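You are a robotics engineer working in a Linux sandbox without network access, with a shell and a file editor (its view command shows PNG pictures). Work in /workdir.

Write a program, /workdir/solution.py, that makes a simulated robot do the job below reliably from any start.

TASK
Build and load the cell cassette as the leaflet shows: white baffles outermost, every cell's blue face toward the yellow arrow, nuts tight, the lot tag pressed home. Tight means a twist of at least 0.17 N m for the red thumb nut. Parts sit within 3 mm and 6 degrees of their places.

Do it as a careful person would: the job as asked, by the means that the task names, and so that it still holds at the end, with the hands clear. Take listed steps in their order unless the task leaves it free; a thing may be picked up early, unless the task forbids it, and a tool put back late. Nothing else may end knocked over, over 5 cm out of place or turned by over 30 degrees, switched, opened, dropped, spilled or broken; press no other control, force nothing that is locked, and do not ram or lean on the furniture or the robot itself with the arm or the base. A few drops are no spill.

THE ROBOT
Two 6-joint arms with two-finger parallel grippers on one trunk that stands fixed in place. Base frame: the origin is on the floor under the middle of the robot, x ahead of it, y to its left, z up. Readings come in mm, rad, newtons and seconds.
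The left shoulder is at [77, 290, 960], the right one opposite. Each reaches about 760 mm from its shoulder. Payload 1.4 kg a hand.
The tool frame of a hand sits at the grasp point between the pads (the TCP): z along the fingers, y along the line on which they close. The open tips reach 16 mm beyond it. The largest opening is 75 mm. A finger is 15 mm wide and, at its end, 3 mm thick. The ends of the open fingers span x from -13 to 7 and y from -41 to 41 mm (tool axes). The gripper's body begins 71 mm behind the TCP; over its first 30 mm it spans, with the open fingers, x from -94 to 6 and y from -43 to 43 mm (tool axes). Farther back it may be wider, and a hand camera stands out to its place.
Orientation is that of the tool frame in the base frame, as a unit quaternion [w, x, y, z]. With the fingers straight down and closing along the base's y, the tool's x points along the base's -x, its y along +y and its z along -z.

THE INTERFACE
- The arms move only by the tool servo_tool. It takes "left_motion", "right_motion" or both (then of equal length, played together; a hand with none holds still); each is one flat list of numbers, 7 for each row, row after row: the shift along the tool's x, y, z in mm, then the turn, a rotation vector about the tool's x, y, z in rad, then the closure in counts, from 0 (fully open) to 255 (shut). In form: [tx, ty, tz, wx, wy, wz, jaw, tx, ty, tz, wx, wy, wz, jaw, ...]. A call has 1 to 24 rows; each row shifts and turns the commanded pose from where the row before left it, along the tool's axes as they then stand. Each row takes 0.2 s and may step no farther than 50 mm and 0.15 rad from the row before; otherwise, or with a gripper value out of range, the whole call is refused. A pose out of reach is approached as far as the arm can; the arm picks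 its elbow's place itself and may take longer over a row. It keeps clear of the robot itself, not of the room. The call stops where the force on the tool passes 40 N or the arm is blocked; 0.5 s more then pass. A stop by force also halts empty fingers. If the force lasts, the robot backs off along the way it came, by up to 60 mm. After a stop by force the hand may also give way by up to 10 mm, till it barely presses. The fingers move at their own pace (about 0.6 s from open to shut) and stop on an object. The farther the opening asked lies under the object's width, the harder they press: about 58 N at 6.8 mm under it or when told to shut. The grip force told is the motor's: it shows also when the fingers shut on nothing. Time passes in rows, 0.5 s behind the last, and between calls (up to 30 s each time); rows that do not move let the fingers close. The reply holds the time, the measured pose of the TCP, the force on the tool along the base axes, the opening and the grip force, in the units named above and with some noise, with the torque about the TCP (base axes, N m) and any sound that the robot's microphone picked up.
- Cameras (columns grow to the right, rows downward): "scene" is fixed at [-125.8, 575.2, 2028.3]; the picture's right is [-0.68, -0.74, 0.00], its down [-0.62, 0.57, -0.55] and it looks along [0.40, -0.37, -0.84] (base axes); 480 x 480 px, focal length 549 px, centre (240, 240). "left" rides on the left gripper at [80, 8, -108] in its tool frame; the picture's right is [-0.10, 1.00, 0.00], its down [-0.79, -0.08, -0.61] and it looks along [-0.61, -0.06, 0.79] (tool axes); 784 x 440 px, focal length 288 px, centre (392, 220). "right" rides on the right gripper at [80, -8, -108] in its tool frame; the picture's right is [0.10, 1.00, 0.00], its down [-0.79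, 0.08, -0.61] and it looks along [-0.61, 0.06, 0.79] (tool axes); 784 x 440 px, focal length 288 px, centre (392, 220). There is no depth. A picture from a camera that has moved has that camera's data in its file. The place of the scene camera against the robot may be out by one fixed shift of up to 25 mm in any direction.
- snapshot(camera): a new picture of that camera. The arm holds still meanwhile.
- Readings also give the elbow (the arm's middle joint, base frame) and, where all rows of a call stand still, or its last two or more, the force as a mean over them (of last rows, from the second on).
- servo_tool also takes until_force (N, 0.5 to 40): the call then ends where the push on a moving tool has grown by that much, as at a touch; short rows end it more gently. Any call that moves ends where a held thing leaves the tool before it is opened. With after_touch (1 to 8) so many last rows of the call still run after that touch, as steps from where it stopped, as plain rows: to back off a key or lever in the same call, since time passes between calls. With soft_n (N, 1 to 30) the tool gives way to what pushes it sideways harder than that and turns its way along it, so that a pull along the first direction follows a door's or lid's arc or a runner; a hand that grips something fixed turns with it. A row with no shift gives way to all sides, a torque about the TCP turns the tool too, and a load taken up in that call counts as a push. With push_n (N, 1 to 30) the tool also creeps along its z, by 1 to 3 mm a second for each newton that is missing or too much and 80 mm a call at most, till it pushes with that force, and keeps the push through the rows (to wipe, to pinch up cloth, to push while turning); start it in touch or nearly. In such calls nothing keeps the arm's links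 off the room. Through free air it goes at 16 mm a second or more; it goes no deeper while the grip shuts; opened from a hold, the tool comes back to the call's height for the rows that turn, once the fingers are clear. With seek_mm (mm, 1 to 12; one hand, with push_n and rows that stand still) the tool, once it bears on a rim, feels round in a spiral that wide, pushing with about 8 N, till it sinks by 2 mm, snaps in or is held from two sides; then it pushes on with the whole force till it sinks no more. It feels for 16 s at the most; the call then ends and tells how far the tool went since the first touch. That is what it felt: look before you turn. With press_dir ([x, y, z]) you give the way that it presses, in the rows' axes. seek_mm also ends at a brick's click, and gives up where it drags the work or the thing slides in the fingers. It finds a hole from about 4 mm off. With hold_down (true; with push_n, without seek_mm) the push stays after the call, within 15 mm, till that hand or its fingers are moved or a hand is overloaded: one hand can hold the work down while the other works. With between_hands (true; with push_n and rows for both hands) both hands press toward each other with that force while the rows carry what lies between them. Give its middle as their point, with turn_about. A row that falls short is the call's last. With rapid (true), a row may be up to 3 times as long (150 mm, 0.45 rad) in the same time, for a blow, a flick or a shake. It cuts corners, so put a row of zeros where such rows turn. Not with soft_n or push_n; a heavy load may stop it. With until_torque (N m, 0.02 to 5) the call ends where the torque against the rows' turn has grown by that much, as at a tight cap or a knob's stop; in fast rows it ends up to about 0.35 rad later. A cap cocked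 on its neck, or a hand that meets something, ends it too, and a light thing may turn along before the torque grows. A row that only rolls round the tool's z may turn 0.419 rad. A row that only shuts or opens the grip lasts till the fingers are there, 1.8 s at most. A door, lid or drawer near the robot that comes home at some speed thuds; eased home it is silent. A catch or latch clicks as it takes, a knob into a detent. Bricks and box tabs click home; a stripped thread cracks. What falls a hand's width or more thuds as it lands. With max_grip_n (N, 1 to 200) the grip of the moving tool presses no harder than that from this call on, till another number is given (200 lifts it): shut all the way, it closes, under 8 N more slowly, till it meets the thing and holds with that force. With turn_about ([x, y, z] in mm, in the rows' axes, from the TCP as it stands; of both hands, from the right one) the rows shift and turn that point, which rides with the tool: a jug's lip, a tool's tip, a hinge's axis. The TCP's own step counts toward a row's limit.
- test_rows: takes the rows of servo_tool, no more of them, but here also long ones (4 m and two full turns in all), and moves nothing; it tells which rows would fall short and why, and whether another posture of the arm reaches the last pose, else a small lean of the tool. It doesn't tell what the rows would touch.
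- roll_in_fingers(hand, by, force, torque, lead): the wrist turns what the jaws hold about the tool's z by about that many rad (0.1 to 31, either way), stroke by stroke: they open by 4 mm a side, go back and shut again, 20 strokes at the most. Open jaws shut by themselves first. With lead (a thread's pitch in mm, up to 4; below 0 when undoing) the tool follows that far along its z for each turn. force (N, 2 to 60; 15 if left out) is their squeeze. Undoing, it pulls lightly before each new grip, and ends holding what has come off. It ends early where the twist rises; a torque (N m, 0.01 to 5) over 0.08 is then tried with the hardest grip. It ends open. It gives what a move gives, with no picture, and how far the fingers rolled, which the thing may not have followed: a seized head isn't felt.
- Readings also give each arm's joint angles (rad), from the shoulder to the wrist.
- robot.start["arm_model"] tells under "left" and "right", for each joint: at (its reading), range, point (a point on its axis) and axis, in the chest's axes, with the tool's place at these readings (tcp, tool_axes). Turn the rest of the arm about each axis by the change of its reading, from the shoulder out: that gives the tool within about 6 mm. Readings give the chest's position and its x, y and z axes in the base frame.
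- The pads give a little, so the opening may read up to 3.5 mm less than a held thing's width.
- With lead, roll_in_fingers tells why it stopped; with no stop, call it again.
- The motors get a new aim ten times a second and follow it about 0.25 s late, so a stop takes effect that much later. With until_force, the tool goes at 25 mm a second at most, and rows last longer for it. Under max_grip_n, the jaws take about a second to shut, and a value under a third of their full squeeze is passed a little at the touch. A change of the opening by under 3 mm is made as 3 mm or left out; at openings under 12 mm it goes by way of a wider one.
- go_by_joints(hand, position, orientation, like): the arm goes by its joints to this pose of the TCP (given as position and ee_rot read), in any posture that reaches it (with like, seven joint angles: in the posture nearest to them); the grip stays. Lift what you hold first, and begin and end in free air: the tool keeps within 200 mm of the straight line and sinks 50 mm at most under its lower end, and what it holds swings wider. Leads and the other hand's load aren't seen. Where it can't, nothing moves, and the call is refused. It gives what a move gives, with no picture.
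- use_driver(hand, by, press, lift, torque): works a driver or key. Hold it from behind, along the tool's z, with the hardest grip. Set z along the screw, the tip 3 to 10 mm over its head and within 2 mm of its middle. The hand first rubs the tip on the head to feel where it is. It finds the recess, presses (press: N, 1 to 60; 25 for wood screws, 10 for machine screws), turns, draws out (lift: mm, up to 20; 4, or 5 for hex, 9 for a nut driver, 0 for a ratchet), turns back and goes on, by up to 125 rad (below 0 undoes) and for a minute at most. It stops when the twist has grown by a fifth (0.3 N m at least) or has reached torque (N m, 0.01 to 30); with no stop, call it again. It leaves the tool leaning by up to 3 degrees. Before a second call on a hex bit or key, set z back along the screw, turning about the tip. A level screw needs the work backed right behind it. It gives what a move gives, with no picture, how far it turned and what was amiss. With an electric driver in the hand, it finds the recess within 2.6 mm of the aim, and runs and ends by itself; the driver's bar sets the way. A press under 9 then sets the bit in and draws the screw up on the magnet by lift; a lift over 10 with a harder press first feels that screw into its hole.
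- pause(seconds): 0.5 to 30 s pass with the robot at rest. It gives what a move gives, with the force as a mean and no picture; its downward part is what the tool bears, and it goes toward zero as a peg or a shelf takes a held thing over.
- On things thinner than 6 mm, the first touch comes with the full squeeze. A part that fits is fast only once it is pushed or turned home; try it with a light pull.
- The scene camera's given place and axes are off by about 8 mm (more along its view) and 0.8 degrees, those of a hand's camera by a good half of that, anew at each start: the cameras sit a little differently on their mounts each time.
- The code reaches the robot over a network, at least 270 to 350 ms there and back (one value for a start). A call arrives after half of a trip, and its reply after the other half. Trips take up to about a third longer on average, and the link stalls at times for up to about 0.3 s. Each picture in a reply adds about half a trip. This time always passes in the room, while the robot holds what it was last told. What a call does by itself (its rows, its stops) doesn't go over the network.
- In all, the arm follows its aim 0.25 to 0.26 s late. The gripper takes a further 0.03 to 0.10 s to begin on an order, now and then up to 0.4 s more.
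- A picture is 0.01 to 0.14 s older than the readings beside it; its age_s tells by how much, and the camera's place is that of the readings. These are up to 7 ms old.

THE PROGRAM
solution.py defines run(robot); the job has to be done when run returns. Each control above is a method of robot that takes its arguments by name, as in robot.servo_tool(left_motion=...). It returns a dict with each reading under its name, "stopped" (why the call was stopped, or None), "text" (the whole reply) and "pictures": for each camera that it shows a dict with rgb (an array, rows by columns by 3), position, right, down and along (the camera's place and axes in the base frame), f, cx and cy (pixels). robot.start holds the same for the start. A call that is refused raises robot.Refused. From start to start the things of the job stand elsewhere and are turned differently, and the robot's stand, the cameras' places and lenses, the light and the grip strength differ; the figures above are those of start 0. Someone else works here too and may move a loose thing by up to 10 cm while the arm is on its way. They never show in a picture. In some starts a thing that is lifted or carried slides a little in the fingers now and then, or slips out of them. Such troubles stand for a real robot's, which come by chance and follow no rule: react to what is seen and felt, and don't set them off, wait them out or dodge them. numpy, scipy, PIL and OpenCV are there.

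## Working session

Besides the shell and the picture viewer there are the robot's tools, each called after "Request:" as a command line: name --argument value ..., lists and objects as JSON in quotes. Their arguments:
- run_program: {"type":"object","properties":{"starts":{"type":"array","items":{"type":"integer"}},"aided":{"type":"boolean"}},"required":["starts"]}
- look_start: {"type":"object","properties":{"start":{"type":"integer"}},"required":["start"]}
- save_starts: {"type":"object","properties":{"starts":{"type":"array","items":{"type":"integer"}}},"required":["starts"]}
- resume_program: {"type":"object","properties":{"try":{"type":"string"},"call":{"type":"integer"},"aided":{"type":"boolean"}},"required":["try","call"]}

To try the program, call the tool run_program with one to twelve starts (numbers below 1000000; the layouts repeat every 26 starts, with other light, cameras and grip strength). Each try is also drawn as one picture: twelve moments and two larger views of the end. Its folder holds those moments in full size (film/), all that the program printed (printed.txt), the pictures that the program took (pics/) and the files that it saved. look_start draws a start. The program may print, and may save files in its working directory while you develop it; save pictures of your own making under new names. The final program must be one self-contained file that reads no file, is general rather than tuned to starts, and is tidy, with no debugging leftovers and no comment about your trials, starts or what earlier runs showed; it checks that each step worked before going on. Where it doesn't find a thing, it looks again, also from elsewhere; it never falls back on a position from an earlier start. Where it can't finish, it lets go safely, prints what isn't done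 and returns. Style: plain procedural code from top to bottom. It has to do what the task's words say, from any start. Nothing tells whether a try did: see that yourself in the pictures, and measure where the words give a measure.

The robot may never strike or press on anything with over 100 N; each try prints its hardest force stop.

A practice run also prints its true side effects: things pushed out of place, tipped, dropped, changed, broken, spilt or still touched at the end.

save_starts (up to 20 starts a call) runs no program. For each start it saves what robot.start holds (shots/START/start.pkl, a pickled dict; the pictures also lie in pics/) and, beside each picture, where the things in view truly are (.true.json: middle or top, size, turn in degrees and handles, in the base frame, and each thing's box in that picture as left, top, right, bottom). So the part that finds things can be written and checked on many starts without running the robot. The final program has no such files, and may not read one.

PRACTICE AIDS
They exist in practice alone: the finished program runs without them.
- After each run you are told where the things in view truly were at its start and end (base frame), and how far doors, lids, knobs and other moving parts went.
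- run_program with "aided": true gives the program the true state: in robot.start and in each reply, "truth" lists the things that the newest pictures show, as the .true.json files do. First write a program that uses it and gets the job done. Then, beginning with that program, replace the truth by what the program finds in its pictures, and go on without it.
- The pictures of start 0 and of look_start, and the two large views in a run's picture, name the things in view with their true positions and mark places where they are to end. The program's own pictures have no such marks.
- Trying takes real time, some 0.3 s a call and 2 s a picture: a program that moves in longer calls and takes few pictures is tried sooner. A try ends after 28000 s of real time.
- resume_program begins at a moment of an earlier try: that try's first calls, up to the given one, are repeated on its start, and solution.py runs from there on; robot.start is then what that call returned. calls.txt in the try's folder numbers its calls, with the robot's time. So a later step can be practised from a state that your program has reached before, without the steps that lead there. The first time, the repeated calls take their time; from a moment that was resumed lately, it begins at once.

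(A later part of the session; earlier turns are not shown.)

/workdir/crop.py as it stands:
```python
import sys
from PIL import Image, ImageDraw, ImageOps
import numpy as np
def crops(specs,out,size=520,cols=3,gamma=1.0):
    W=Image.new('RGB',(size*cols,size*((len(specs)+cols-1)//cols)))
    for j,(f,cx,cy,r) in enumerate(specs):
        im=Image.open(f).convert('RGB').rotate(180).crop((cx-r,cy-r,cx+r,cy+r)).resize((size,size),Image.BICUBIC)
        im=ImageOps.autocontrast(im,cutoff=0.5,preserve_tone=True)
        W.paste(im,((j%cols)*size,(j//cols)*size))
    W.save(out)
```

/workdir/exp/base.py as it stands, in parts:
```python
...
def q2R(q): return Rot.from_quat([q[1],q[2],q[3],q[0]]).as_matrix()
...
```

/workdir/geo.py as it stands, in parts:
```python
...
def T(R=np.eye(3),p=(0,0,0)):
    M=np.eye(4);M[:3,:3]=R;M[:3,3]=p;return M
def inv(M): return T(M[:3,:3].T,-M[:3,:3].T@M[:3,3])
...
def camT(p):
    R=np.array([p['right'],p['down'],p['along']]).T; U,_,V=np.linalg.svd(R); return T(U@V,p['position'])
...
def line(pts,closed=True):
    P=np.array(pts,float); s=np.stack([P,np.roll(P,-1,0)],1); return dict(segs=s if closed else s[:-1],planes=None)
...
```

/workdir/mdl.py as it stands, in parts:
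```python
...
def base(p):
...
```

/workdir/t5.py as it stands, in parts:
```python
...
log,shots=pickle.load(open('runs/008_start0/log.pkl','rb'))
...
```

Request:
run_program --starts '[0,3,8,11,13,14,15,22]' --aided true

```text
start 0: the program ran to its end; ended at 41 s after 17 calls; force stops 0; side effects: none; picture: runs/012_start0/film.png
truly, at the start (base frame, mm): cassette base middle [483.0, 70.0, 790.0], turned -96.0 degrees; end plate middle [465.0, 427.0, 781.0], turned -92.0 degrees; side comb middle [423.0, 285.0, 747.0], turned 8.0 degrees; end plate middle [463.0, 373.0, 781.0], turned -92.0 degrees; side comb middle [532.0, 502.0, 747.0], turned -168.0 degrees; baffle plate middle [587.0, -232.0, 780.0], turned -89.0 degrees; half-cut solar cell middle [433.0, -236.0, 780.0], turned -89.0 degrees; half-cut solar cell middle [455.0, -235.0, 780.0], turned -89.0 degrees; half-cut solar cell middle [477.0, -235.0, 780.0], turned -89.0 degrees; half-cut solar cell middle [499.0, -234.0, 780.0], turned -89.0 degrees; half-cut solar cell middle [521.0, -234.0, 780.0], turned -89.0 degrees; half-cut solar cell middle [543.0, -233.0, 780.0], turned -89.0 degrees; half-cut solar cell middle [565.0, -233.0, 780.0], turned -89.0 degrees; baffle plate middle [609.0, -232.0, 780.0], turned -89.0 degrees; locking bar middle [285.0, -7.0, 745.0], turned -87.0 degrees; red thumb nut middle [323.0, -318.0, 747.0], turned -87.0 degrees
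truly, at the end (base frame, mm): cassette base middle [483.0, 70.0, 790.0], turned -96.0 degrees; end plate middle [465.0, 427.0, 781.0], turned -92.0 degrees; side comb middle [423.0, 285.0, 747.0], turned 8.0 degrees; end plate middle [463.0, 373.0, 781.0], turned -92.0 degrees; side comb middle [532.0, 502.0, 747.0], turned -168.0 degrees; baffle plate middle [587.0, -232.0, 780.0], turned -89.0 degrees; half-cut solar cell middle [433.0, -236.0, 780.0], turned -89.0 degrees; half-cut solar cell middle [455.0, -235.0, 780.0], turned -89.0 degrees; half-cut solar cell middle [477.0, -235.0, 780.0], turned -89.0 degrees; half-cut solar cell middle [499.0, -234.0, 780.0], turned -89.0 degrees; half-cut solar cell middle [521.0, -234.0, 780.0], turned -89.0 degrees; half-cut solar cell middle [543.0, -233.0, 780.0], turned -89.0 degrees; half-cut solar cell middle [565.0, -233.0, 780.0], turned -89.0 degrees; baffle plate middle [609.0, -232.0, 780.0], turned -89.0 degrees; locking bar middle [285.0, -7.0, 745.0], turned -87.0 degrees; red thumb nut middle [323.0, -318.0, 747.0], turned -87.0 degrees

start 3: the program ran to its end; ended at 41 s after 17 calls; force stops 0; side effects: none; picture: runs/012_start3/film.png
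truly, at the start (base frame, mm): cassette base middle [470.0, 71.0, 790.0], turned -80.0 degrees; end plate middle [619.0, 489.0, 781.0], turned -92.0 degrees; side comb middle [510.0, 291.0, 747.0], turned 1.0 degrees; end plate middle [617.0, 435.0, 781.0], turned -92.0 degrees; side comb middle [574.0, 355.0, 747.0], turned 6.0 degrees; baffle plate middle [603.0, -219.0, 780.0], turned -98.0 degrees; half-cut solar cell middle [451.0, -198.0, 780.0], turned -98.0 degrees; half-cut solar cell middle [473.0, -201.0, 780.0], turned -98.0 degrees; half-cut solar cell middle [494.0, -204.0, 780.0], turned -98.0 degrees; half-cut solar cell middle [516.0, -207.0, 780.0], turned -98.0 degrees; half-cut solar cell middle [538.0, -210.0, 780.0], turned -98.0 degrees; half-cut solar cell middle [560.0, -213.0, 780.0], turned -98.0 degrees; half-cut solar cell middle [582.0, -216.0, 780.0], turned -98.0 degrees; baffle plate middle [625.0, -222.0, 780.0], turned -98.0 degrees; locking bar middle [317.0, 347.0, 745.0], turned -85.0 degrees; red thumb nut middle [369.0, -268.0, 747.0], turned -137.0 degrees
truly, at the end (base frame, mm): cassette base middle [470.0, 71.0, 790.0], turned -80.0 degrees; end plate middle [619.0, 489.0, 781.0], turned -92.0 degrees; side comb middle [510.0, 291.0, 747.0], turned 1.0 degrees; end plate middle [617.0, 435.0, 781.0], turned -92.0 degrees; side comb middle [574.0, 355.0, 747.0], turned 6.0 degrees; baffle plate middle [603.0, -219.0, 780.0], turned -98.0 degrees; half-cut solar cell middle [451.0, -198.0, 780.0], turned -98.0 degrees; half-cut solar cell middle [473.0, -201.0, 780.0], turned -98.0 degrees; half-cut solar cell middle [494.0, -204.0, 780.0], turned -98.0 degrees; half-cut solar cell middle [516.0, -207.0, 780.0],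 turned -98.0 degrees; half-cut solar cell middle [538.0, -210.0, 780.0], turned -98.0 degrees; half-cut solar cell middle [560.0, -213.0, 780.0], turned -98.0 degrees; half-cut solar cell middle [582.0, -216.0, 780.0], turned -98.0 degrees; baffle plate middle [625.0, -222.0, 780.0], turned -98.0 degrees; locking bar middle [317.0, 347.0, 745.0], turned -85.0 degrees; red thumb nut middle [369.0, -268.0, 747.0], turned -137.0 degrees

start 8: the program ran to its end; ended at 35 s after 16 calls; force stops 0; side effects: none; picture: runs/012_start8/film.png
truly, at the start (base frame, mm): cassette base middle [487.0, 18.0, 790.0], turned 89.0 degrees; end plate middle [581.0, 435.0, 781.0], turned -108.0 degrees; side comb middle [656.0, 98.0, 747.0], turned -99.0 degrees; end plate middle [564.0, 384.0, 781.0], turned -108.0 degrees; side comb middle [526.0, 275.0, 747.0], turned -177.0 degrees; baffle plate middle [499.0, -239.0, 780.0], turned -74.0 degrees; half-cut solar cell middle [351.0, -282.0, 780.0], turned -74.0 degrees; half-cut solar cell middle [372.0, -276.0, 780.0], turned -74.0 degrees; half-cut solar cell middle [393.0, -270.0, 780.0], turned -74.0 degrees; half-cut solar cell middle [414.0, -264.0, 780.0], turned -74.0 degrees; half-cut solar cell middle [435.0, -258.0, 780.0], turned -74.0 degrees; half-cut solar cell middle [456.0, -251.0, 780.0], turned -74.0 degrees; half-cut solar cell middle [478.0, -245.0, 780.0], turned -74.0 degrees; baffle plate middle [520.0, -233.0, 780.0], turned -74.0 degrees; locking bar middle [335.0, 75.0, 745.0], turned -95.0 degrees; red thumb nut middle [636.0, -129.0, 747.0], turned -36.0 degrees
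truly, at the end (base frame, mm): cassette base middle [487.0, 18.0, 790.0], turned 89.0 degrees; end plate middle [581.0, 435.0, 781.0], turned -108.0 degrees; side comb middle [656.0, 98.0, 747.0], turned -99.0 degrees; end plate middle [564.0, 384.0, 781.0], turned -108.0 degrees; side comb middle [526.0, 275.0, 747.0], turned -177.0 degrees; baffle plate middle [499.0, -239.0, 780.0], turned -74.0 degrees; half-cut solar cell middle [351.0, -282.0, 780.0], turned -74.0 degrees; half-cut solar cell middle [372.0, -276.0, 780.0], turned -74.0 degrees; half-cut solar cell middle [393.0, -270.0, 780.0], turned -74.0 degrees; half-cut solar cell middle [414.0, -264.0, 780.0], turned -74.0 degrees; half-cut solar cell middle [435.0, -258.0, 780.0], turned -74.0 degrees; half-cut solar cell middle [456.0, -251.0, 780.0], turned -74.0 degrees; half-cut solar cell middle [478.0, -245.0, 780.0], turned -74.0 degrees; baffle plate middle [520.0, -233.0, 780.0], turned -74.0 degrees; locking bar middle [335.0, 75.0, 745.0], turned -95.0 degrees; red thumb nut middle [636.0, -129.0, 747.0], turned -36.0 degrees

start 11: the program ran to its end; ended at 41 s after 17 calls; force stops 0; side effects: none; picture: runs/012_start11/film.png
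truly, at the start (base frame, mm): cassette base middle [530.0, -63.0, 790.0], turned -76.0 degrees; end plate middle [575.0, 318.0, 781.0], turned -76.0 degrees; side comb middle [490.0, 127.0, 747.0], turned -1.0 degrees; end plate middle [589.0, 266.0, 781.0], turned -76.0 degrees; side comb middle [464.0, 199.0, 747.0], turned 3.0 degrees; baffle plate middle [576.0, -372.0, 780.0], turned -100.0 degrees; half-cut solar cell middle [424.0, -344.0, 780.0], turned -100.0 degrees; half-cut solar cell middle [446.0, -348.0, 780.0], turned -100.0 degrees; half-cut solar cell middle [467.0, -352.0, 780.0], turned -100.0 degrees; half-cut solar cell middle [489.0, -356.0, 780.0], turned -100.0 degrees; half-cut solar cell middle [511.0, -360.0, 780.0], turned -100.0 degrees; half-cut solar cell middle [532.0, -364.0, 780.0], turned -100.0 degrees; half-cut solar cell middle [554.0, -368.0, 780.0], turned -100.0 degrees; baffle plate middle [597.0, -375.0, 780.0], turned -100.0 degrees; locking bar middle [340.0, -43.0, 745.0], turned -97.0 degrees; red thumb nut middle [752.0, -265.0, 747.0], turned -24.0 degrees
truly, at the end (base frame, mm): cassette base middle [530.0, -63.0, 790.0], turned -76.0 degrees; end plate middle [575.0, 318.0, 781.0], turned -76.0 degrees; side comb middle [490.0, 127.0, 747.0], turned -1.0 degrees; end plate middle [589.0, 266.0, 781.0], turned -76.0 degrees; side comb middle [464.0, 199.0, 747.0], turned 3.0 degrees; baffle plate middle [576.0, -372.0, 780.0], turned -100.0 degrees; half-cut solar cell middle [424.0, -344.0, 780.0], turned -100.0 degrees; half-cut solar cell middle [446.0, -348.0, 780.0], turned -100.0 degrees; half-cut solar cell middle [467.0, -352.0, 780.0], turned -100.0 degrees; half-cut solar cell middle [489.0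, -356.0, 780.0], turned -100.0 degrees; half-cut solar cell middle [511.0, -360.0, 780.0], turned -100.0 degrees; half-cut solar cell middle [532.0, -364.0, 780.0], turned -100.0 degrees; half-cut solar cell middle [554.0, -368.0, 780.0], turned -100.0 degrees; baffle plate middle [597.0, -375.0, 780.0], turned -100.0 degrees; locking bar middle [340.0, -43.0, 745.0], turned -97.0 degrees; red thumb nut middle [752.0, -265.0, 747.0], turned -24.0 degrees

start 13: the program ran to its end; ended at 41 s after 17 calls; force stops 0; side effects: none; picture: runs/012_start13/film.png
truly, at the start (base frame, mm): cassette base middle [450.0, 123.0, 790.0], turned -89.0 degrees; end plate middle [486.0, 481.0, 781.0], turned -78.0 degrees; side comb middle [629.0, 164.0, 747.0], turned -93.0 degrees; end plate middle [497.0, 429.0, 781.0], turned -78.0 degrees; side comb middle [390.0, 349.0, 747.0], turned -8.0 degrees; baffle plate middle [584.0, -200.0, 780.0], turned -89.0 degrees; half-cut solar cell middle [430.0, -202.0, 780.0], turned -89.0 degrees; half-cut solar cell middle [452.0, -202.0, 780.0], turned -89.0 degrees; half-cut solar cell middle [474.0, -202.0, 780.0], turned -89.0 degrees; half-cut solar cell middle [496.0, -201.0, 780.0], turned -89.0 degrees; half-cut solar cell middle [518.0, -201.0, 780.0], turned -89.0 degrees; half-cut solar cell middle [540.0, -201.0, 780.0], turned -89.0 degrees; half-cut solar cell middle [562.0, -200.0, 780.0], turned -89.0 degrees; baffle plate middle [606.0, -200.0, 780.0], turned -89.0 degrees; locking bar middle [572.0, 136.0, 745.0], turned 89.0 degrees; red thumb nut middle [294.0, 101.0, 747.0], turned -150.0 degrees
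truly, at the end (base frame, mm): cassette base middle [450.0, 123.0, 790.0], turned -89.0 degrees; end plate middle [486.0, 481.0, 781.0], turned -78.0 degrees; side comb middle [629.0, 164.0, 747.0], turned -93.0 degrees; end plate middle [497.0, 429.0, 781.0], turned -78.0 degrees; side comb middle [390.0, 349.0, 747.0], turned -8.0 degrees; baffle plate middle [584.0, -200.0, 780.0], turned -89.0 degrees; half-cut solar cell middle [430.0, -202.0, 780.0], turned -89.0 degrees; half-cut solar cell middle [452.0, -202.0, 780.0], turned -89.0 degrees; half-cut solar cell middle [474.0, -202.0, 780.0], turned -89.0 degrees; half-cut solar cell middle [496.0, -201.0, 780.0], turned -89.0 degrees; half-cut solar cell middle [518.0, -201.0, 780.0], turned -89.0 degrees; half-cut solar cell middle [540.0, -201.0, 780.0], turned -89.0 degrees; half-cut solar cell middle [562.0, -200.0, 780.0], turned -89.0 degrees; baffle plate middle [606.0, -200.0, 780.0], turned -89.0 degrees; locking bar middle [572.0, 136.0, 745.0], turned 89.0 degrees; red thumb nut middle [475.0, -55.0, 747.0], turned -14.0 degrees

start 14: the program ran to its end; ended at 36 s after 16 calls; force stops 0; side effects: none; picture: runs/012_start14/film.png
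truly, at the start (base frame, mm): cassette base middle [596.0, -44.0, 790.0], turned 2.0 degrees; end plate middle [565.0, 260.0, 781.0], turned -90.0 degrees; side comb middle [489.0, 127.0, 747.0], turned 14.0 degrees; end plate middle [565.0, 206.0, 781.0], turned -90.0 degrees; side comb middle [571.0, 380.0, 747.0], turned 8.0 degrees; baffle plate middle [604.0, -348.0, 780.0], turned -73.0 degrees; half-cut solar cell middle [457.0, -393.0, 780.0], turned -73.0 degrees; half-cut solar cell middle [478.0, -387.0, 780.0], turned -73.0 degrees; half-cut solar cell middle [499.0, -380.0, 780.0], turned -73.0 degrees; half-cut solar cell middle [520.0, -374.0, 780.0], turned -73.0 degrees; half-cut solar cell middle [541.0, -367.0, 780.0], turned -73.0 degrees; half-cut solar cell middle [562.0, -361.0, 780.0], turned -73.0 degrees; half-cut solar cell middle [583.0, -354.0, 780.0], turned -73.0 degrees; baffle plate middle [625.0, -341.0, 780.0], turned -73.0 degrees; locking bar middle [408.0, -72.0, 745.0], turned -92.0 degrees; red thumb nut middle [465.0, -183.0, 747.0], turned 111.0 degrees
truly, at the end (base frame, mm): cassette base middle [596.0, -44.0, 790.0], turned 2.0 degrees; end plate middle [565.0, 260.0, 781.0], turned -90.0 degrees; side comb middle [489.0, 127.0, 747.0], turned 14.0 degrees; end plate middle [565.0, 206.0, 781.0], turned -90.0 degrees; side comb middle [571.0, 380.0, 747.0], turned 8.0 degrees; baffle plate middle [604.0, -348.0, 780.0], turned -73.0 degrees; half-cut solar cell middle [457.0, -393.0, 780.0], turned -73.0 degrees; half-cut solar cell middle [478.0, -387.0, 780.0], turned -73.0 degrees; half-cut solar cell middle [499.0, -380.0, 780.0], turned -73.0 degrees; half-cut solar cell middle [520.0, -374.0, 780.0],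 turned -73.0 degrees; half-cut solar cell middle [541.0, -367.0, 780.0], turned -73.0 degrees; half-cut solar cell middle [562.0, -361.0, 780.0], turned -73.0 degrees; half-cut solar cell middle [583.0, -354.0, 780.0], turned -73.0 degrees; baffle plate middle [625.0, -341.0, 780.0], turned -73.0 degrees; locking bar middle [408.0, -72.0, 745.0], turned -92.0 degrees; red thumb nut middle [465.0, -183.0, 747.0], turned 111.0 degrees

start 15: the program ran to its end; ended at 40 s after 17 calls; force stops 0; side effects: none; picture: runs/012_start15/film.png
truly, at the start (base frame, mm): cassette base middle [549.0, 159.0, 790.0], turned -73.0 degrees; end plate middle [505.0, 476.0, 781.0], turned -83.0 degrees; side comb middle [497.0, 568.0, 747.0], turned 165.0 degrees; end plate middle [512.0, 422.0, 781.0], turned -83.0 degrees; side comb middle [526.0, 367.0, 747.0], turned -3.0 degrees; baffle plate middle [619.0, -159.0, 780.0], turned -93.0 degrees; half-cut solar cell middle [465.0, -152.0, 780.0], turned -93.0 degrees; half-cut solar cell middle [487.0, -153.0, 780.0], turned -93.0 degrees; half-cut solar cell middle [509.0, -154.0, 780.0], turned -93.0 degrees; half-cut solar cell middle [531.0, -155.0, 780.0], turned -93.0 degrees; half-cut solar cell middle [553.0, -156.0, 780.0], turned -93.0 degrees; half-cut solar cell middle [575.0, -157.0, 780.0], turned -93.0 degrees; half-cut solar cell middle [597.0, -158.0, 780.0], turned -93.0 degrees; baffle plate middle [641.0, -160.0, 780.0], turned -93.0 degrees; locking bar middle [368.0, 53.0, 745.0], turned -94.0 degrees; red thumb nut middle [494.0, -47.0, 747.0], turned -51.0 degrees
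truly, at the end (base frame, mm): cassette base middle [549.0, 159.0, 790.0], turned -73.0 degrees; end plate middle [505.0, 476.0, 781.0], turned -83.0 degrees; side comb middle [497.0, 568.0, 747.0], turned 165.0 degrees; end plate middle [512.0, 422.0, 781.0], turned -83.0 degrees; side comb middle [526.0, 367.0, 747.0], turned -3.0 degrees; baffle plate middle [619.0, -159.0, 780.0], turned -93.0 degrees; half-cut solar cell middle [465.0, -152.0, 780.0], turned -93.0 degrees; half-cut solar cell middle [487.0, -153.0, 780.0], turned -93.0 degrees; half-cut solar cell middle [509.0, -154.0, 780.0], turned -93.0 degrees; half-cut solar cell middle [531.0, -155.0, 780.0], turned -93.0 degrees; half-cut solar cell middle [553.0, -156.0, 780.0], turned -93.0 degrees; half-cut solar cell middle [575.0, -157.0, 780.0], turned -93.0 degrees; half-cut solar cell middle [597.0, -158.0, 780.0], turned -93.0 degrees; baffle plate middle [641.0, -160.0, 780.0], turned -93.0 degrees; locking bar middle [368.0, 53.0, 745.0], turned -94.0 degrees; red thumb nut middle [494.0, -47.0, 747.0], turned -51.0 degrees

start 22: the program ran to its end; ended at 35 s after 16 calls; force stops 0; side effects: none; picture: runs/012_start22/film.png
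truly, at the start (base frame, mm): cassette base middle [495.0, 53.0, 790.0], turned -90.0 degrees; end plate middle [635.0, 405.0, 781.0], turned -94.0 degrees; side comb middle [521.0, 256.0, 747.0], turned -1.0 degrees; end plate middle [631.0, 351.0, 781.0], turned -94.0 degrees; side comb middle [520.0, 295.0, 747.0], turned -2.0 degrees; baffle plate middle [595.0, -180.0, 780.0], turned -82.0 degrees; half-cut solar cell middle [442.0, -201.0, 780.0], turned -82.0 degrees; half-cut solar cell middle [464.0, -198.0, 780.0], turned -82.0 degrees; half-cut solar cell middle [486.0, -195.0, 780.0], turned -82.0 degrees; half-cut solar cell middle [507.0, -192.0, 780.0], turned -82.0 degrees; half-cut solar cell middle [529.0, -189.0, 780.0], turned -82.0 degrees; half-cut solar cell middle [551.0, -186.0, 780.0], turned -82.0 degrees; half-cut solar cell middle [573.0, -183.0, 780.0], turned -82.0 degrees; baffle plate middle [616.0, -177.0, 780.0], turned -82.0 degrees; locking bar middle [345.0, 90.0, 745.0], turned -97.0 degrees; red thumb nut middle [344.0, -112.0, 747.0], turned 74.0 degrees
truly, at the end (base frame, mm): cassette base middle [495.0, 53.0, 790.0], turned -90.0 degrees; end plate middle [635.0, 405.0, 781.0], turned -94.0 degrees; side comb middle [521.0, 256.0, 747.0], turned -1.0 degrees; end plate middle [631.0, 351.0, 781.0], turned -94.0 degrees; side comb middle [520.0, 295.0, 747.0], turned -2.0 degrees; baffle plate middle [595.0, -180.0, 780.0], turned -82.0 degrees; half-cut solar cell middle [442.0, -201.0, 780.0], turned -82.0 degrees; half-cut solar cell middle [464.0, -198.0, 780.0], turned -82.0 degrees; half-cut solar cell middle [486.0, -195.0, 780.0], turned -82.0 degrees; half-cut solar cell middle [507.0, -192.0, 780.0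], turned -82.0 degrees; half-cut solar cell middle [529.0, -189.0, 780.0], turned -82.0 degrees; half-cut solar cell middle [551.0, -186.0, 780.0], turned -82.0 degrees; half-cut solar cell middle [573.0, -183.0, 780.0], turned -82.0 degrees; baffle plate middle [616.0, -177.0, 780.0], turned -82.0 degrees; locking bar middle [345.0, 90.0, 745.0], turned -97.0 degrees; red thumb nut middle [610.0, -35.0, 747.0], turned -22.0 degrees
```

```bash
cd /workdir; ls -l --time-style=full-iso runs/012*/printed.txt; du -sh runs; df -h . | tail -1
```

```text
-rw-r--r-- 1 agent agent 0 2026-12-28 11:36:54.670019812 +0000 runs/012_start0/printed.txt
-rw-r--r-- 1 agent agent 0 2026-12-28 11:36:53.298862116 +0000 runs/012_start11/printed.txt
-rw-r--r-- 1 agent agent 0 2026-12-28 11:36:53.154523599 +0000 runs/012_start13/printed.txt
-rw-r--r-- 1 agent agent 0 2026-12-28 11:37:11.473068370 +0000 runs/012_start14/printed.txt
-rw-r--r-- 1 agent agent 0 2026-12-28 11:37:18.286090661 +0000 runs/012_start15/printed.txt
-rw-r--r-- 1 agent agent 0 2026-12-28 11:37:18.888394556 +0000 runs/012_start22/printed.txt
-rw-r--r-- 1 agent agent 0 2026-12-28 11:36:53.502510927 +0000 runs/012_start3/printed.txt
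-rw-r--r-- 1 agent agent 0 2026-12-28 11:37:18.178887009 +0000 runs/012_start8/printed.txt
266M	runs
/dev/vda        252G  1.9G   80G   3% /
```

```bash
cd /workdir; python3 - <<'EOF'
import pickle,cv2,numpy as np
rows=[]
for k in (3,8,11,14,15,22):
    S=pickle.load(open(f'runs/012_start{k}/log.pkl','rb'))
    rows.append(np.hstack([cv2.resize(S[i]['rgb'][::-1,::-1],None,fx=.5,fy=.5,interpolation=cv2.INTER_AREA) for i in (0,2,6,4)]))
cv2.imwrite('v/m.png',np.vstack(rows)[...,::-1])
EOF
```

```text
(no output)
```

View /workdir/v/m.png

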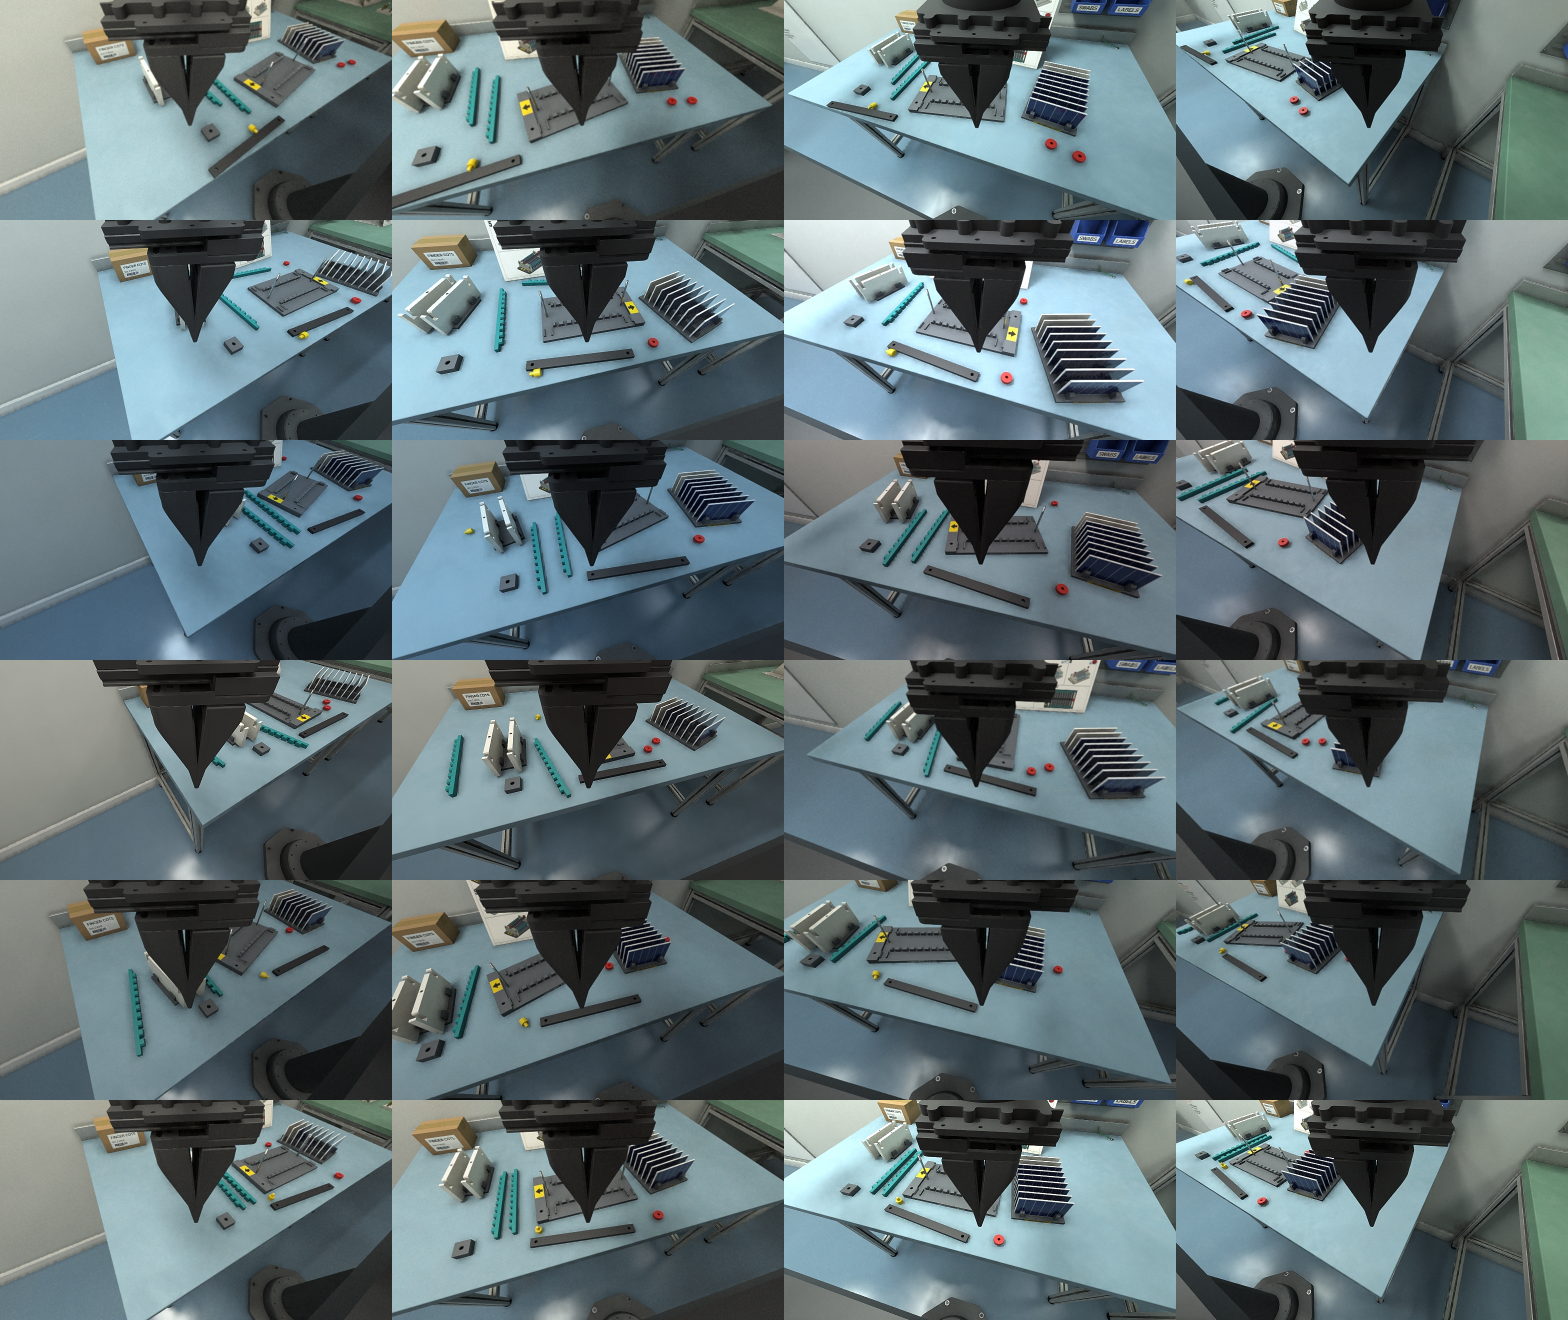

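```bash
cd /workdir; python3 - <<'EOF'
from geo import *
exec(open('exp/base.py').read())
np.set_printoptions(precision=2,suppress=True,linewidth=170)
for k in range(26):
    st=pickle.load(open(f'shots/{k}/start.pkl','rb')); o=[]
    for h in('left','right'):
        p=st['pictures'][h]; M=inv(T(q2R(st[h+'_ee_rot']),st[h+'_position']))@camT(p); o+=[M[:3,3].round(0),M[:3,2],M[:3,0],p['f'],p['rgb'].shape[:2]]
    print(k,*o)
EOF
```

```text
0 [  79.    8. -108.] [-0.61 -0.06  0.79] [-0.1  1.  -0. ] 288.2 (440, 784) [  79.   -8. -107.] [-0.61  0.06  0.79] [ 0.1  1.  -0. ] 288.2 (440, 784)
1 [  78.    8. -108.] [-0.61 -0.06  0.79] [-0.1  1.   0. ] 288.2 (440, 784) [  79.   -8. -108.] [-0.61  0.06  0.79] [ 0.1  1.  -0. ] 288.2 (440, 784)
2 [  81.    7. -107.] [-0.61 -0.06  0.79] [-0.1  1.  -0. ] 288.2 (440, 784) [  80.   -8. -108.] [-0.61  0.06  0.79] [0.1 1.  0. ] 288.2 (440, 784)
3 [  78.    8. -107.] [-0.61 -0.06  0.79] [-0.1  1.   0. ] 288.2 (440, 784) [  78.   -8. -107.] [-0.61  0.06  0.79] [ 0.1  1.  -0. ] 288.2 (440, 784)
4 [  81.   10. -107.] [-0.61 -0.06  0.79] [-0.1  1.   0. ] 288.2 (440, 784) [  80.   -7. -107.] [-0.61  0.06  0.79] [0.1 1.  0. ] 288.2 (440, 784)
5 [  81.    7. -107.] [-0.61 -0.06  0.79] [-0.1  1.   0. ] 288.2 (440, 784) [  80.   -8. -108.] [-0.61  0.06  0.79] [0.1 1.  0. ] 288.2 (440, 784)
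6 [  79.   10. -108.] [-0.61 -0.06  0.79] [-0.1  1.   0. ] 288.2 (440, 784) [  79.   -7. -107.] [-0.61  0.06  0.79] [0.1 1.  0. ] 288.2 (440, 784)
7 [  79.    6. -108.] [-0.61 -0.06  0.79] [-0.1  1.   0. ] 288.2 (440, 784) [  79.   -8. -108.] [-0.61  0.06  0.79] [0.1 1.  0. ] 288.2 (440, 784)
8 [  81.    9. -108.] [-0.61 -0.06  0.79] [-0.1  1.   0. ] 288.2 (440, 784) [  80.   -7. -108.] [-0.61  0.06  0.79] [0.1 1.  0. ] 288.2 (440, 784)
9 [  80.    9. -108.] [-0.61 -0.06  0.79] [-0.1  1.   0. ] 288.2 (440, 784) [  80.   -7. -108.] [-0.61  0.06  0.79] [0.1 1.  0. ] 288.2 (440, 784)
10 [  79.    6. -107.] [-0.61 -0.06  0.79] [-0.1  1.   0. ] 288.2 (440, 784) [  79.   -9. -108.] [-0.61  0.06  0.79] [0.1 1.  0. ] 288.2 (440, 784)
11 [  78.    8. -107.] [-0.61 -0.06  0.79] [-0.1  1.  -0. ] 288.2 (440, 784) [  79.   -8. -108.] [-0.61  0.06  0.79] [ 0.1  1.  -0. ] 288.2 (440, 784)
12 [  78.    7. -108.] [-0.61 -0.06  0.79] [-0.1  1.   0. ] 288.2 (440, 784) [  79.   -8. -108.] [-0.61  0.06  0.79] [ 0.1  1.  -0. ] 288.2 (440, 784)
13 [  82.    8. -107.] [-0.61 -0.06  0.79] [-0.1  1.   0. ] 288.2 (440, 784) [  80.   -7. -108.] [-0.61  0.06  0.79] [0.1 1.  0. ] 288.2 (440, 784)
14 [  81.    9. -107.] [-0.61 -0.06  0.79] [-0.1  1.   0. ] 288.2 (440, 784) [  80.   -7. -108.] [-0.61  0.06  0.79] [0.1 1.  0. ] 288.2 (440, 784)
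15 [  78.    8. -107.] [-0.61 -0.06  0.79] [-0.1  1.  -0. ] 288.2 (440, 784) [  79.   -8. -108.] [-0.61  0.06  0.79] [ 0.1  1.  -0. ] 288.2 (440, 784)
16 [  81.    7. -107.] [-0.61 -0.06  0.79] [-0.1  1.   0. ] 288.2 (440, 784) [  80.   -8. -108.] [-0.61  0.06  0.79] [0.1 1.  0. ] 288.2 (440, 784)
17 [  81.    9. -107.] [-0.61 -0.06  0.79] [-0.1  1.   0. ] 288.2 (440, 784) [  80.   -7. -108.] [-0.61  0.06  0.79] [0.1 1.  0. ] 288.2 (440, 784)
18 [  81.    7. -108.] [-0.61 -0.06  0.79] [-0.1  1.  -0. ] 288.2 (440, 784) [  80.   -8. -107.] [-0.61  0.06  0.79] [ 0.1  1.  -0. ] 288.2 (440, 784)
19 [  79.    8. -107.] [-0.61 -0.06  0.79] [-0.1  1.  -0. ] 288.2 (440, 784) [  79.   -8. -108.] [-0.61  0.06  0.79] [ 0.1  1.  -0. ] 288.2 (440, 784)
20 [  80.    6. -108.] [-0.61 -0.06  0.79] [-0.1  1.  -0. ] 288.2 (440, 784) [  80.   -8. -108.] [-0.61  0.06  0.79] [ 0.1  1.  -0. ] 288.2 (440, 784)
21 [  81.    9. -108.] [-0.61 -0.06  0.79] [-0.1  1.  -0. ] 288.2 (440, 784) [  80.   -8. -108.] [-0.61  0.06  0.79] [ 0.1  1.  -0. ] 288.2 (440, 784)
22 [  81.    7. -107.] [-0.61 -0.06  0.79] [-0.1  1.   0. ] 288.2 (440, 784) [  80.   -8. -108.] [-0.61  0.06  0.79] [0.1 1.  0. ] 288.2 (440, 784)
23 [  81.   10. -107.] [-0.61 -0.06  0.79] [-0.1  1.   0. ] 288.2 (440, 784) [  80.   -7. -108.] [-0.61  0.06  0.79] [0.1 1.  0. ] 288.2 (440, 784)
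24 [  82.    7. -108.] [-0.61 -0.06  0.79] [-0.1  1.  -0. ] 288.2 (440, 784) [  81.   -8. -108.] [-0.61  0.06  0.79] [ 0.1  1.  -0. ] 288.2 (440, 784)
25 [  81.    9. -107.] [-0.61 -0.06  0.79] [-0.1  1.  -0. ] 288.2 (440, 784) [  80.   -7. -108.] [-0.61  0.06  0.79] [ 0.1  1.  -0. ] 288.2 (440, 784)
```

```bash
cd /workdir; cat t5.py | head -40; python3 - <<'EOF'
import pickle,cv2,numpy as np
S=pickle.load(open('runs/008_start0/log.pkl','rb'))[1]
ims=[]
for i in (0,5):
    im=S[i]['rgb'][::-1,::-1][:290,120:640]; im=(255*(im/255.)**.5).astype(np.uint8); im=cv2.resize(im,None,fx=3,fy=3,interpolation=cv2.INTER_CUBIC)
    for u in range(150,640,50): cv2.putText(im,str(u),((u-120)*3,12),0,.45,(255,0,0),1); cv2.line(im,((u-120)*3,0),((u-120)*3,25),(255,0,0))
    for v in range(50,290,50): cv2.putText(im,str(v),(0,v*3),0,.45,(255,0,0),1); cv2.line(im,(0,v*3),(40,v*3),(255,0,0))
    ims.append(im)
cv2.imwrite('v/m.png',np.vstack(ims)[...,::-1])
EOF
```

```text
from fitgeo import *
log,shots=pickle.load(open('runs/008_start0/log.pkl','rb'))
a=np.radians(37.7);b=np.radians(5.7)
Mn=T(np.array([[-0.099,-0.787,-0.6089],[0.9951,-0.0781,-0.0608],[0.0003,-0.612,0.7909]]),[80,8,-108]); U,_,V=np.linalg.svd(Mn[:3,:3]);Mn[:3,:3]=U@V
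def ray(X,Y): return Mn[:3,:3]@np.array([(784-130-X/3-392)/288.2,(440-Y/3-220)/288.2,1])
def tri(o,c,s):
    A=np.c_[ray(*o),-ray(*c)]; t=np.linalg.lstsq(A,np.array([0,s*37.5,0]),rcond=None)[0]; return Mn[:3,3]+ray(*c)*t[1]
def onplane(o,s,y): d=ray(*o); return Mn[:3,3]+d*(y-Mn[1,3])/d[1]-[0,s*37.5,0]
A=dict(tip=((538,785),(775,768)),kink=((450,690),(735,675)),up=((165,470),(545,425)),root=((82,357),(520,335)),inner=((298,350),(738,325)),c1=((385,205),(860,182)),c2=((742,190),(1203,172)),c3=((748,290),(1160,265)),c4=((715,322),(1128,302)),c5=((410,297),(860,275)))
B=dict(tip=((1016,747),(788,767)),kink=((1095,645),(830,655)),up=((1375,378),(1015,392)),root=((1420,305),(1030,325)),inner=((1225,320),(818,342)))
for k,(o,c) in A.items(): print('A',k,tri(o,c,1))
for k,(o,c) in B.items(): print('B',k,tri(o,c,-1))
y0=(tri(*A['tip'],1)[1]+tri(*B['tip'],-1)[1])/2
for o in((552,740),(530,550),(497,340)): print(onplane(o,1,37.5+y0))
for o in((992,700),(993,450),(998,205)): print(onplane(o,-1,-37.5+y0))
```

View /workdir/v/m.png

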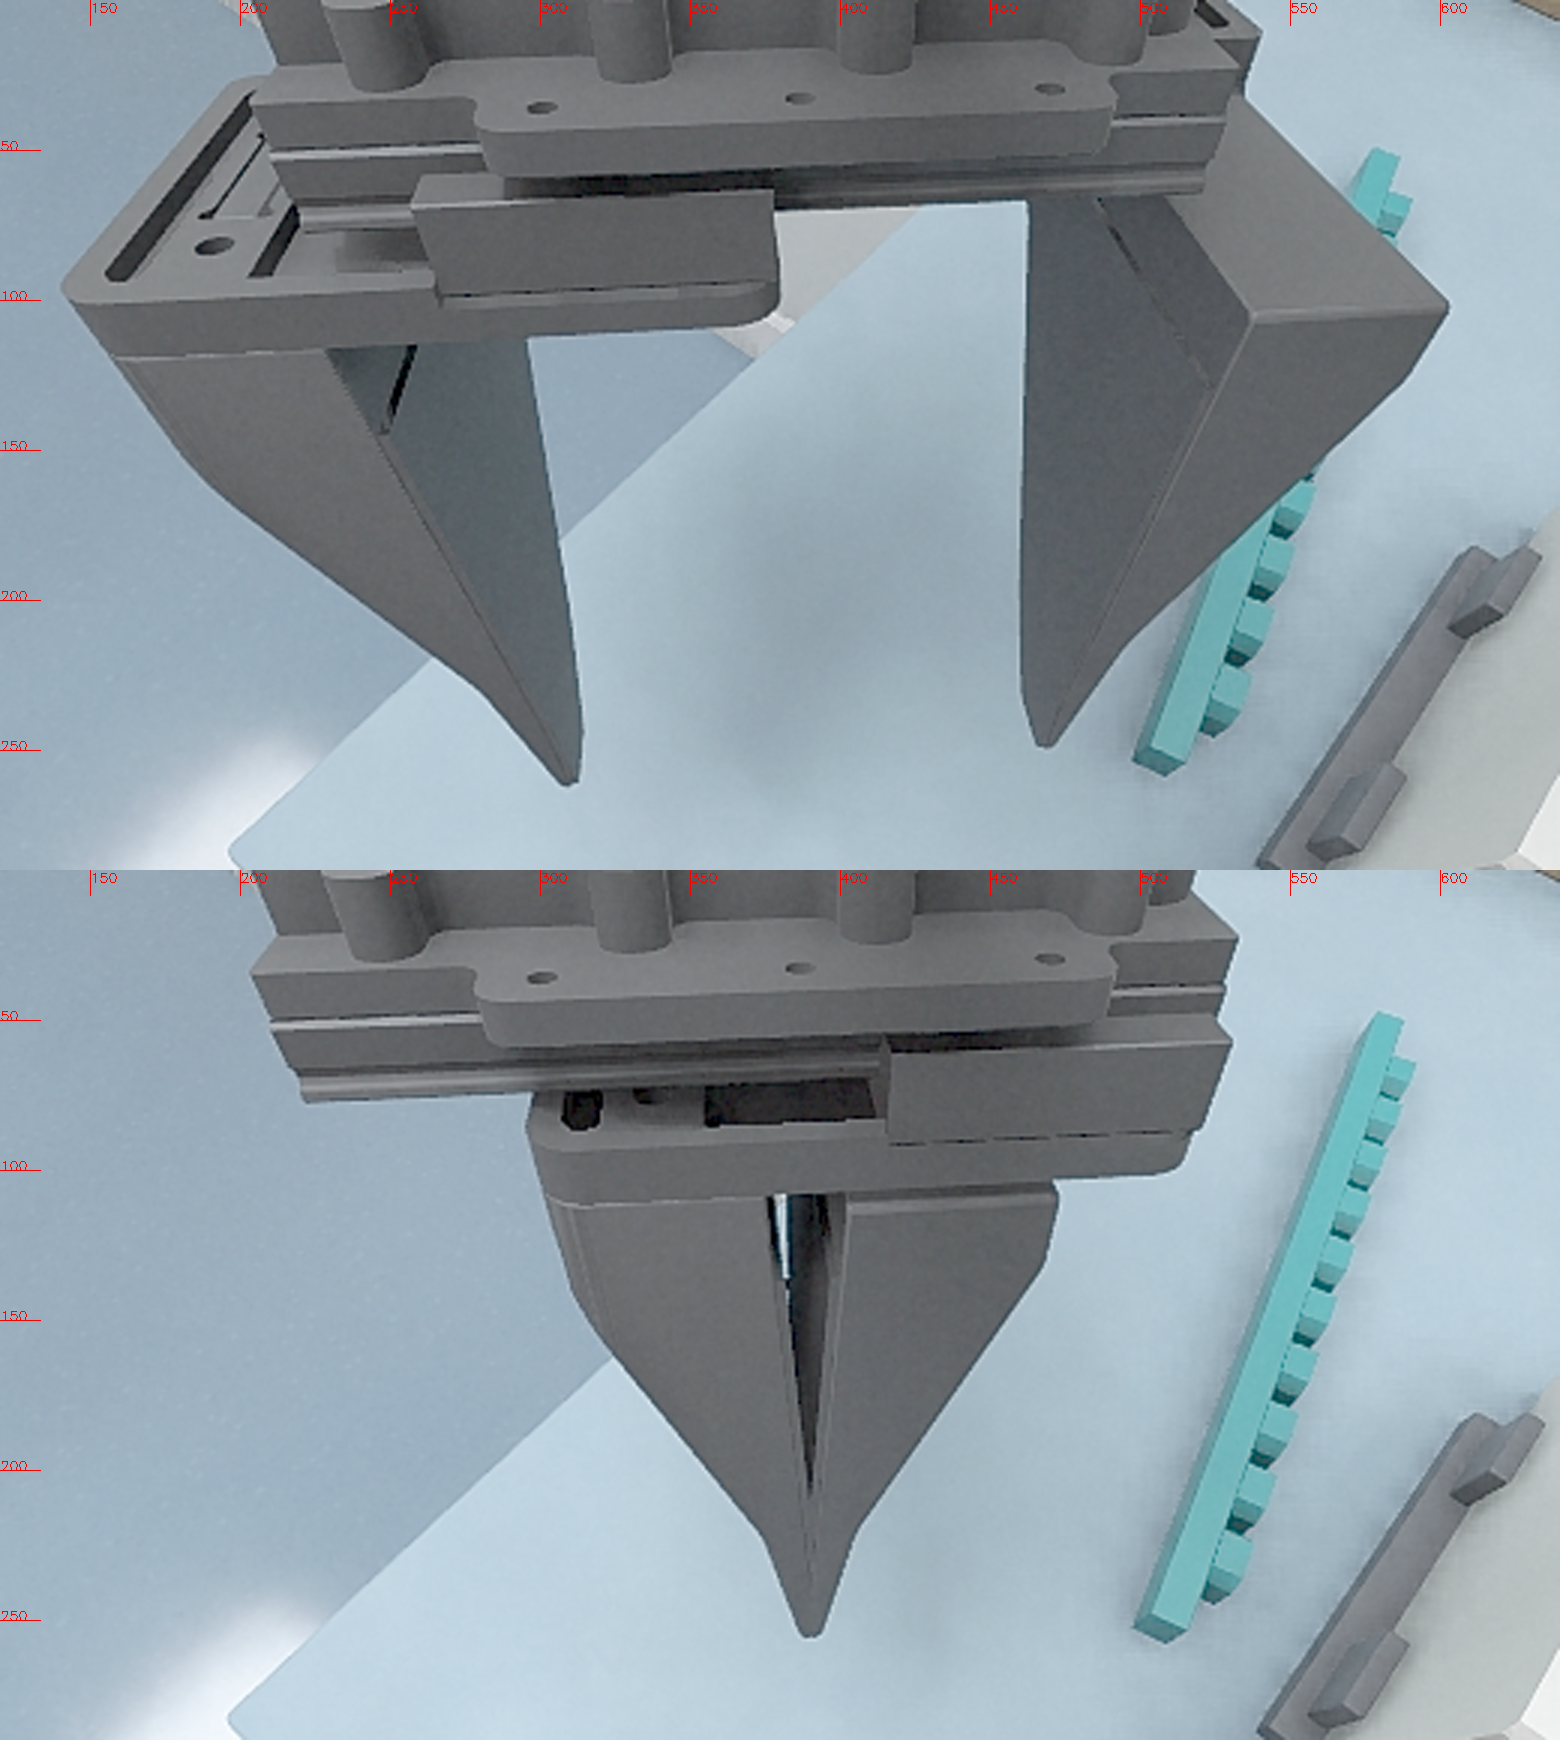

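```bash
cd /workdir; python3 - <<'EOF'
from crop import *
P='runs/007_start0/pics/'
crops([(P+'002_left.png',170,290,110),(P+'057_left.png',450,230,110),(P+'047_left.png',357,300,45),(P+'101_right.png',430,270,90),(P+'107_right.png',360,320,90),(P+'116_right.png',180,305,50),(P+'111_right.png',100,330,70),(P+'026_left.png',110,385,55),(P+'017_left.png',290,350,75)],'v/m.png',size=500)
EOF
```

```text
(no output)
```

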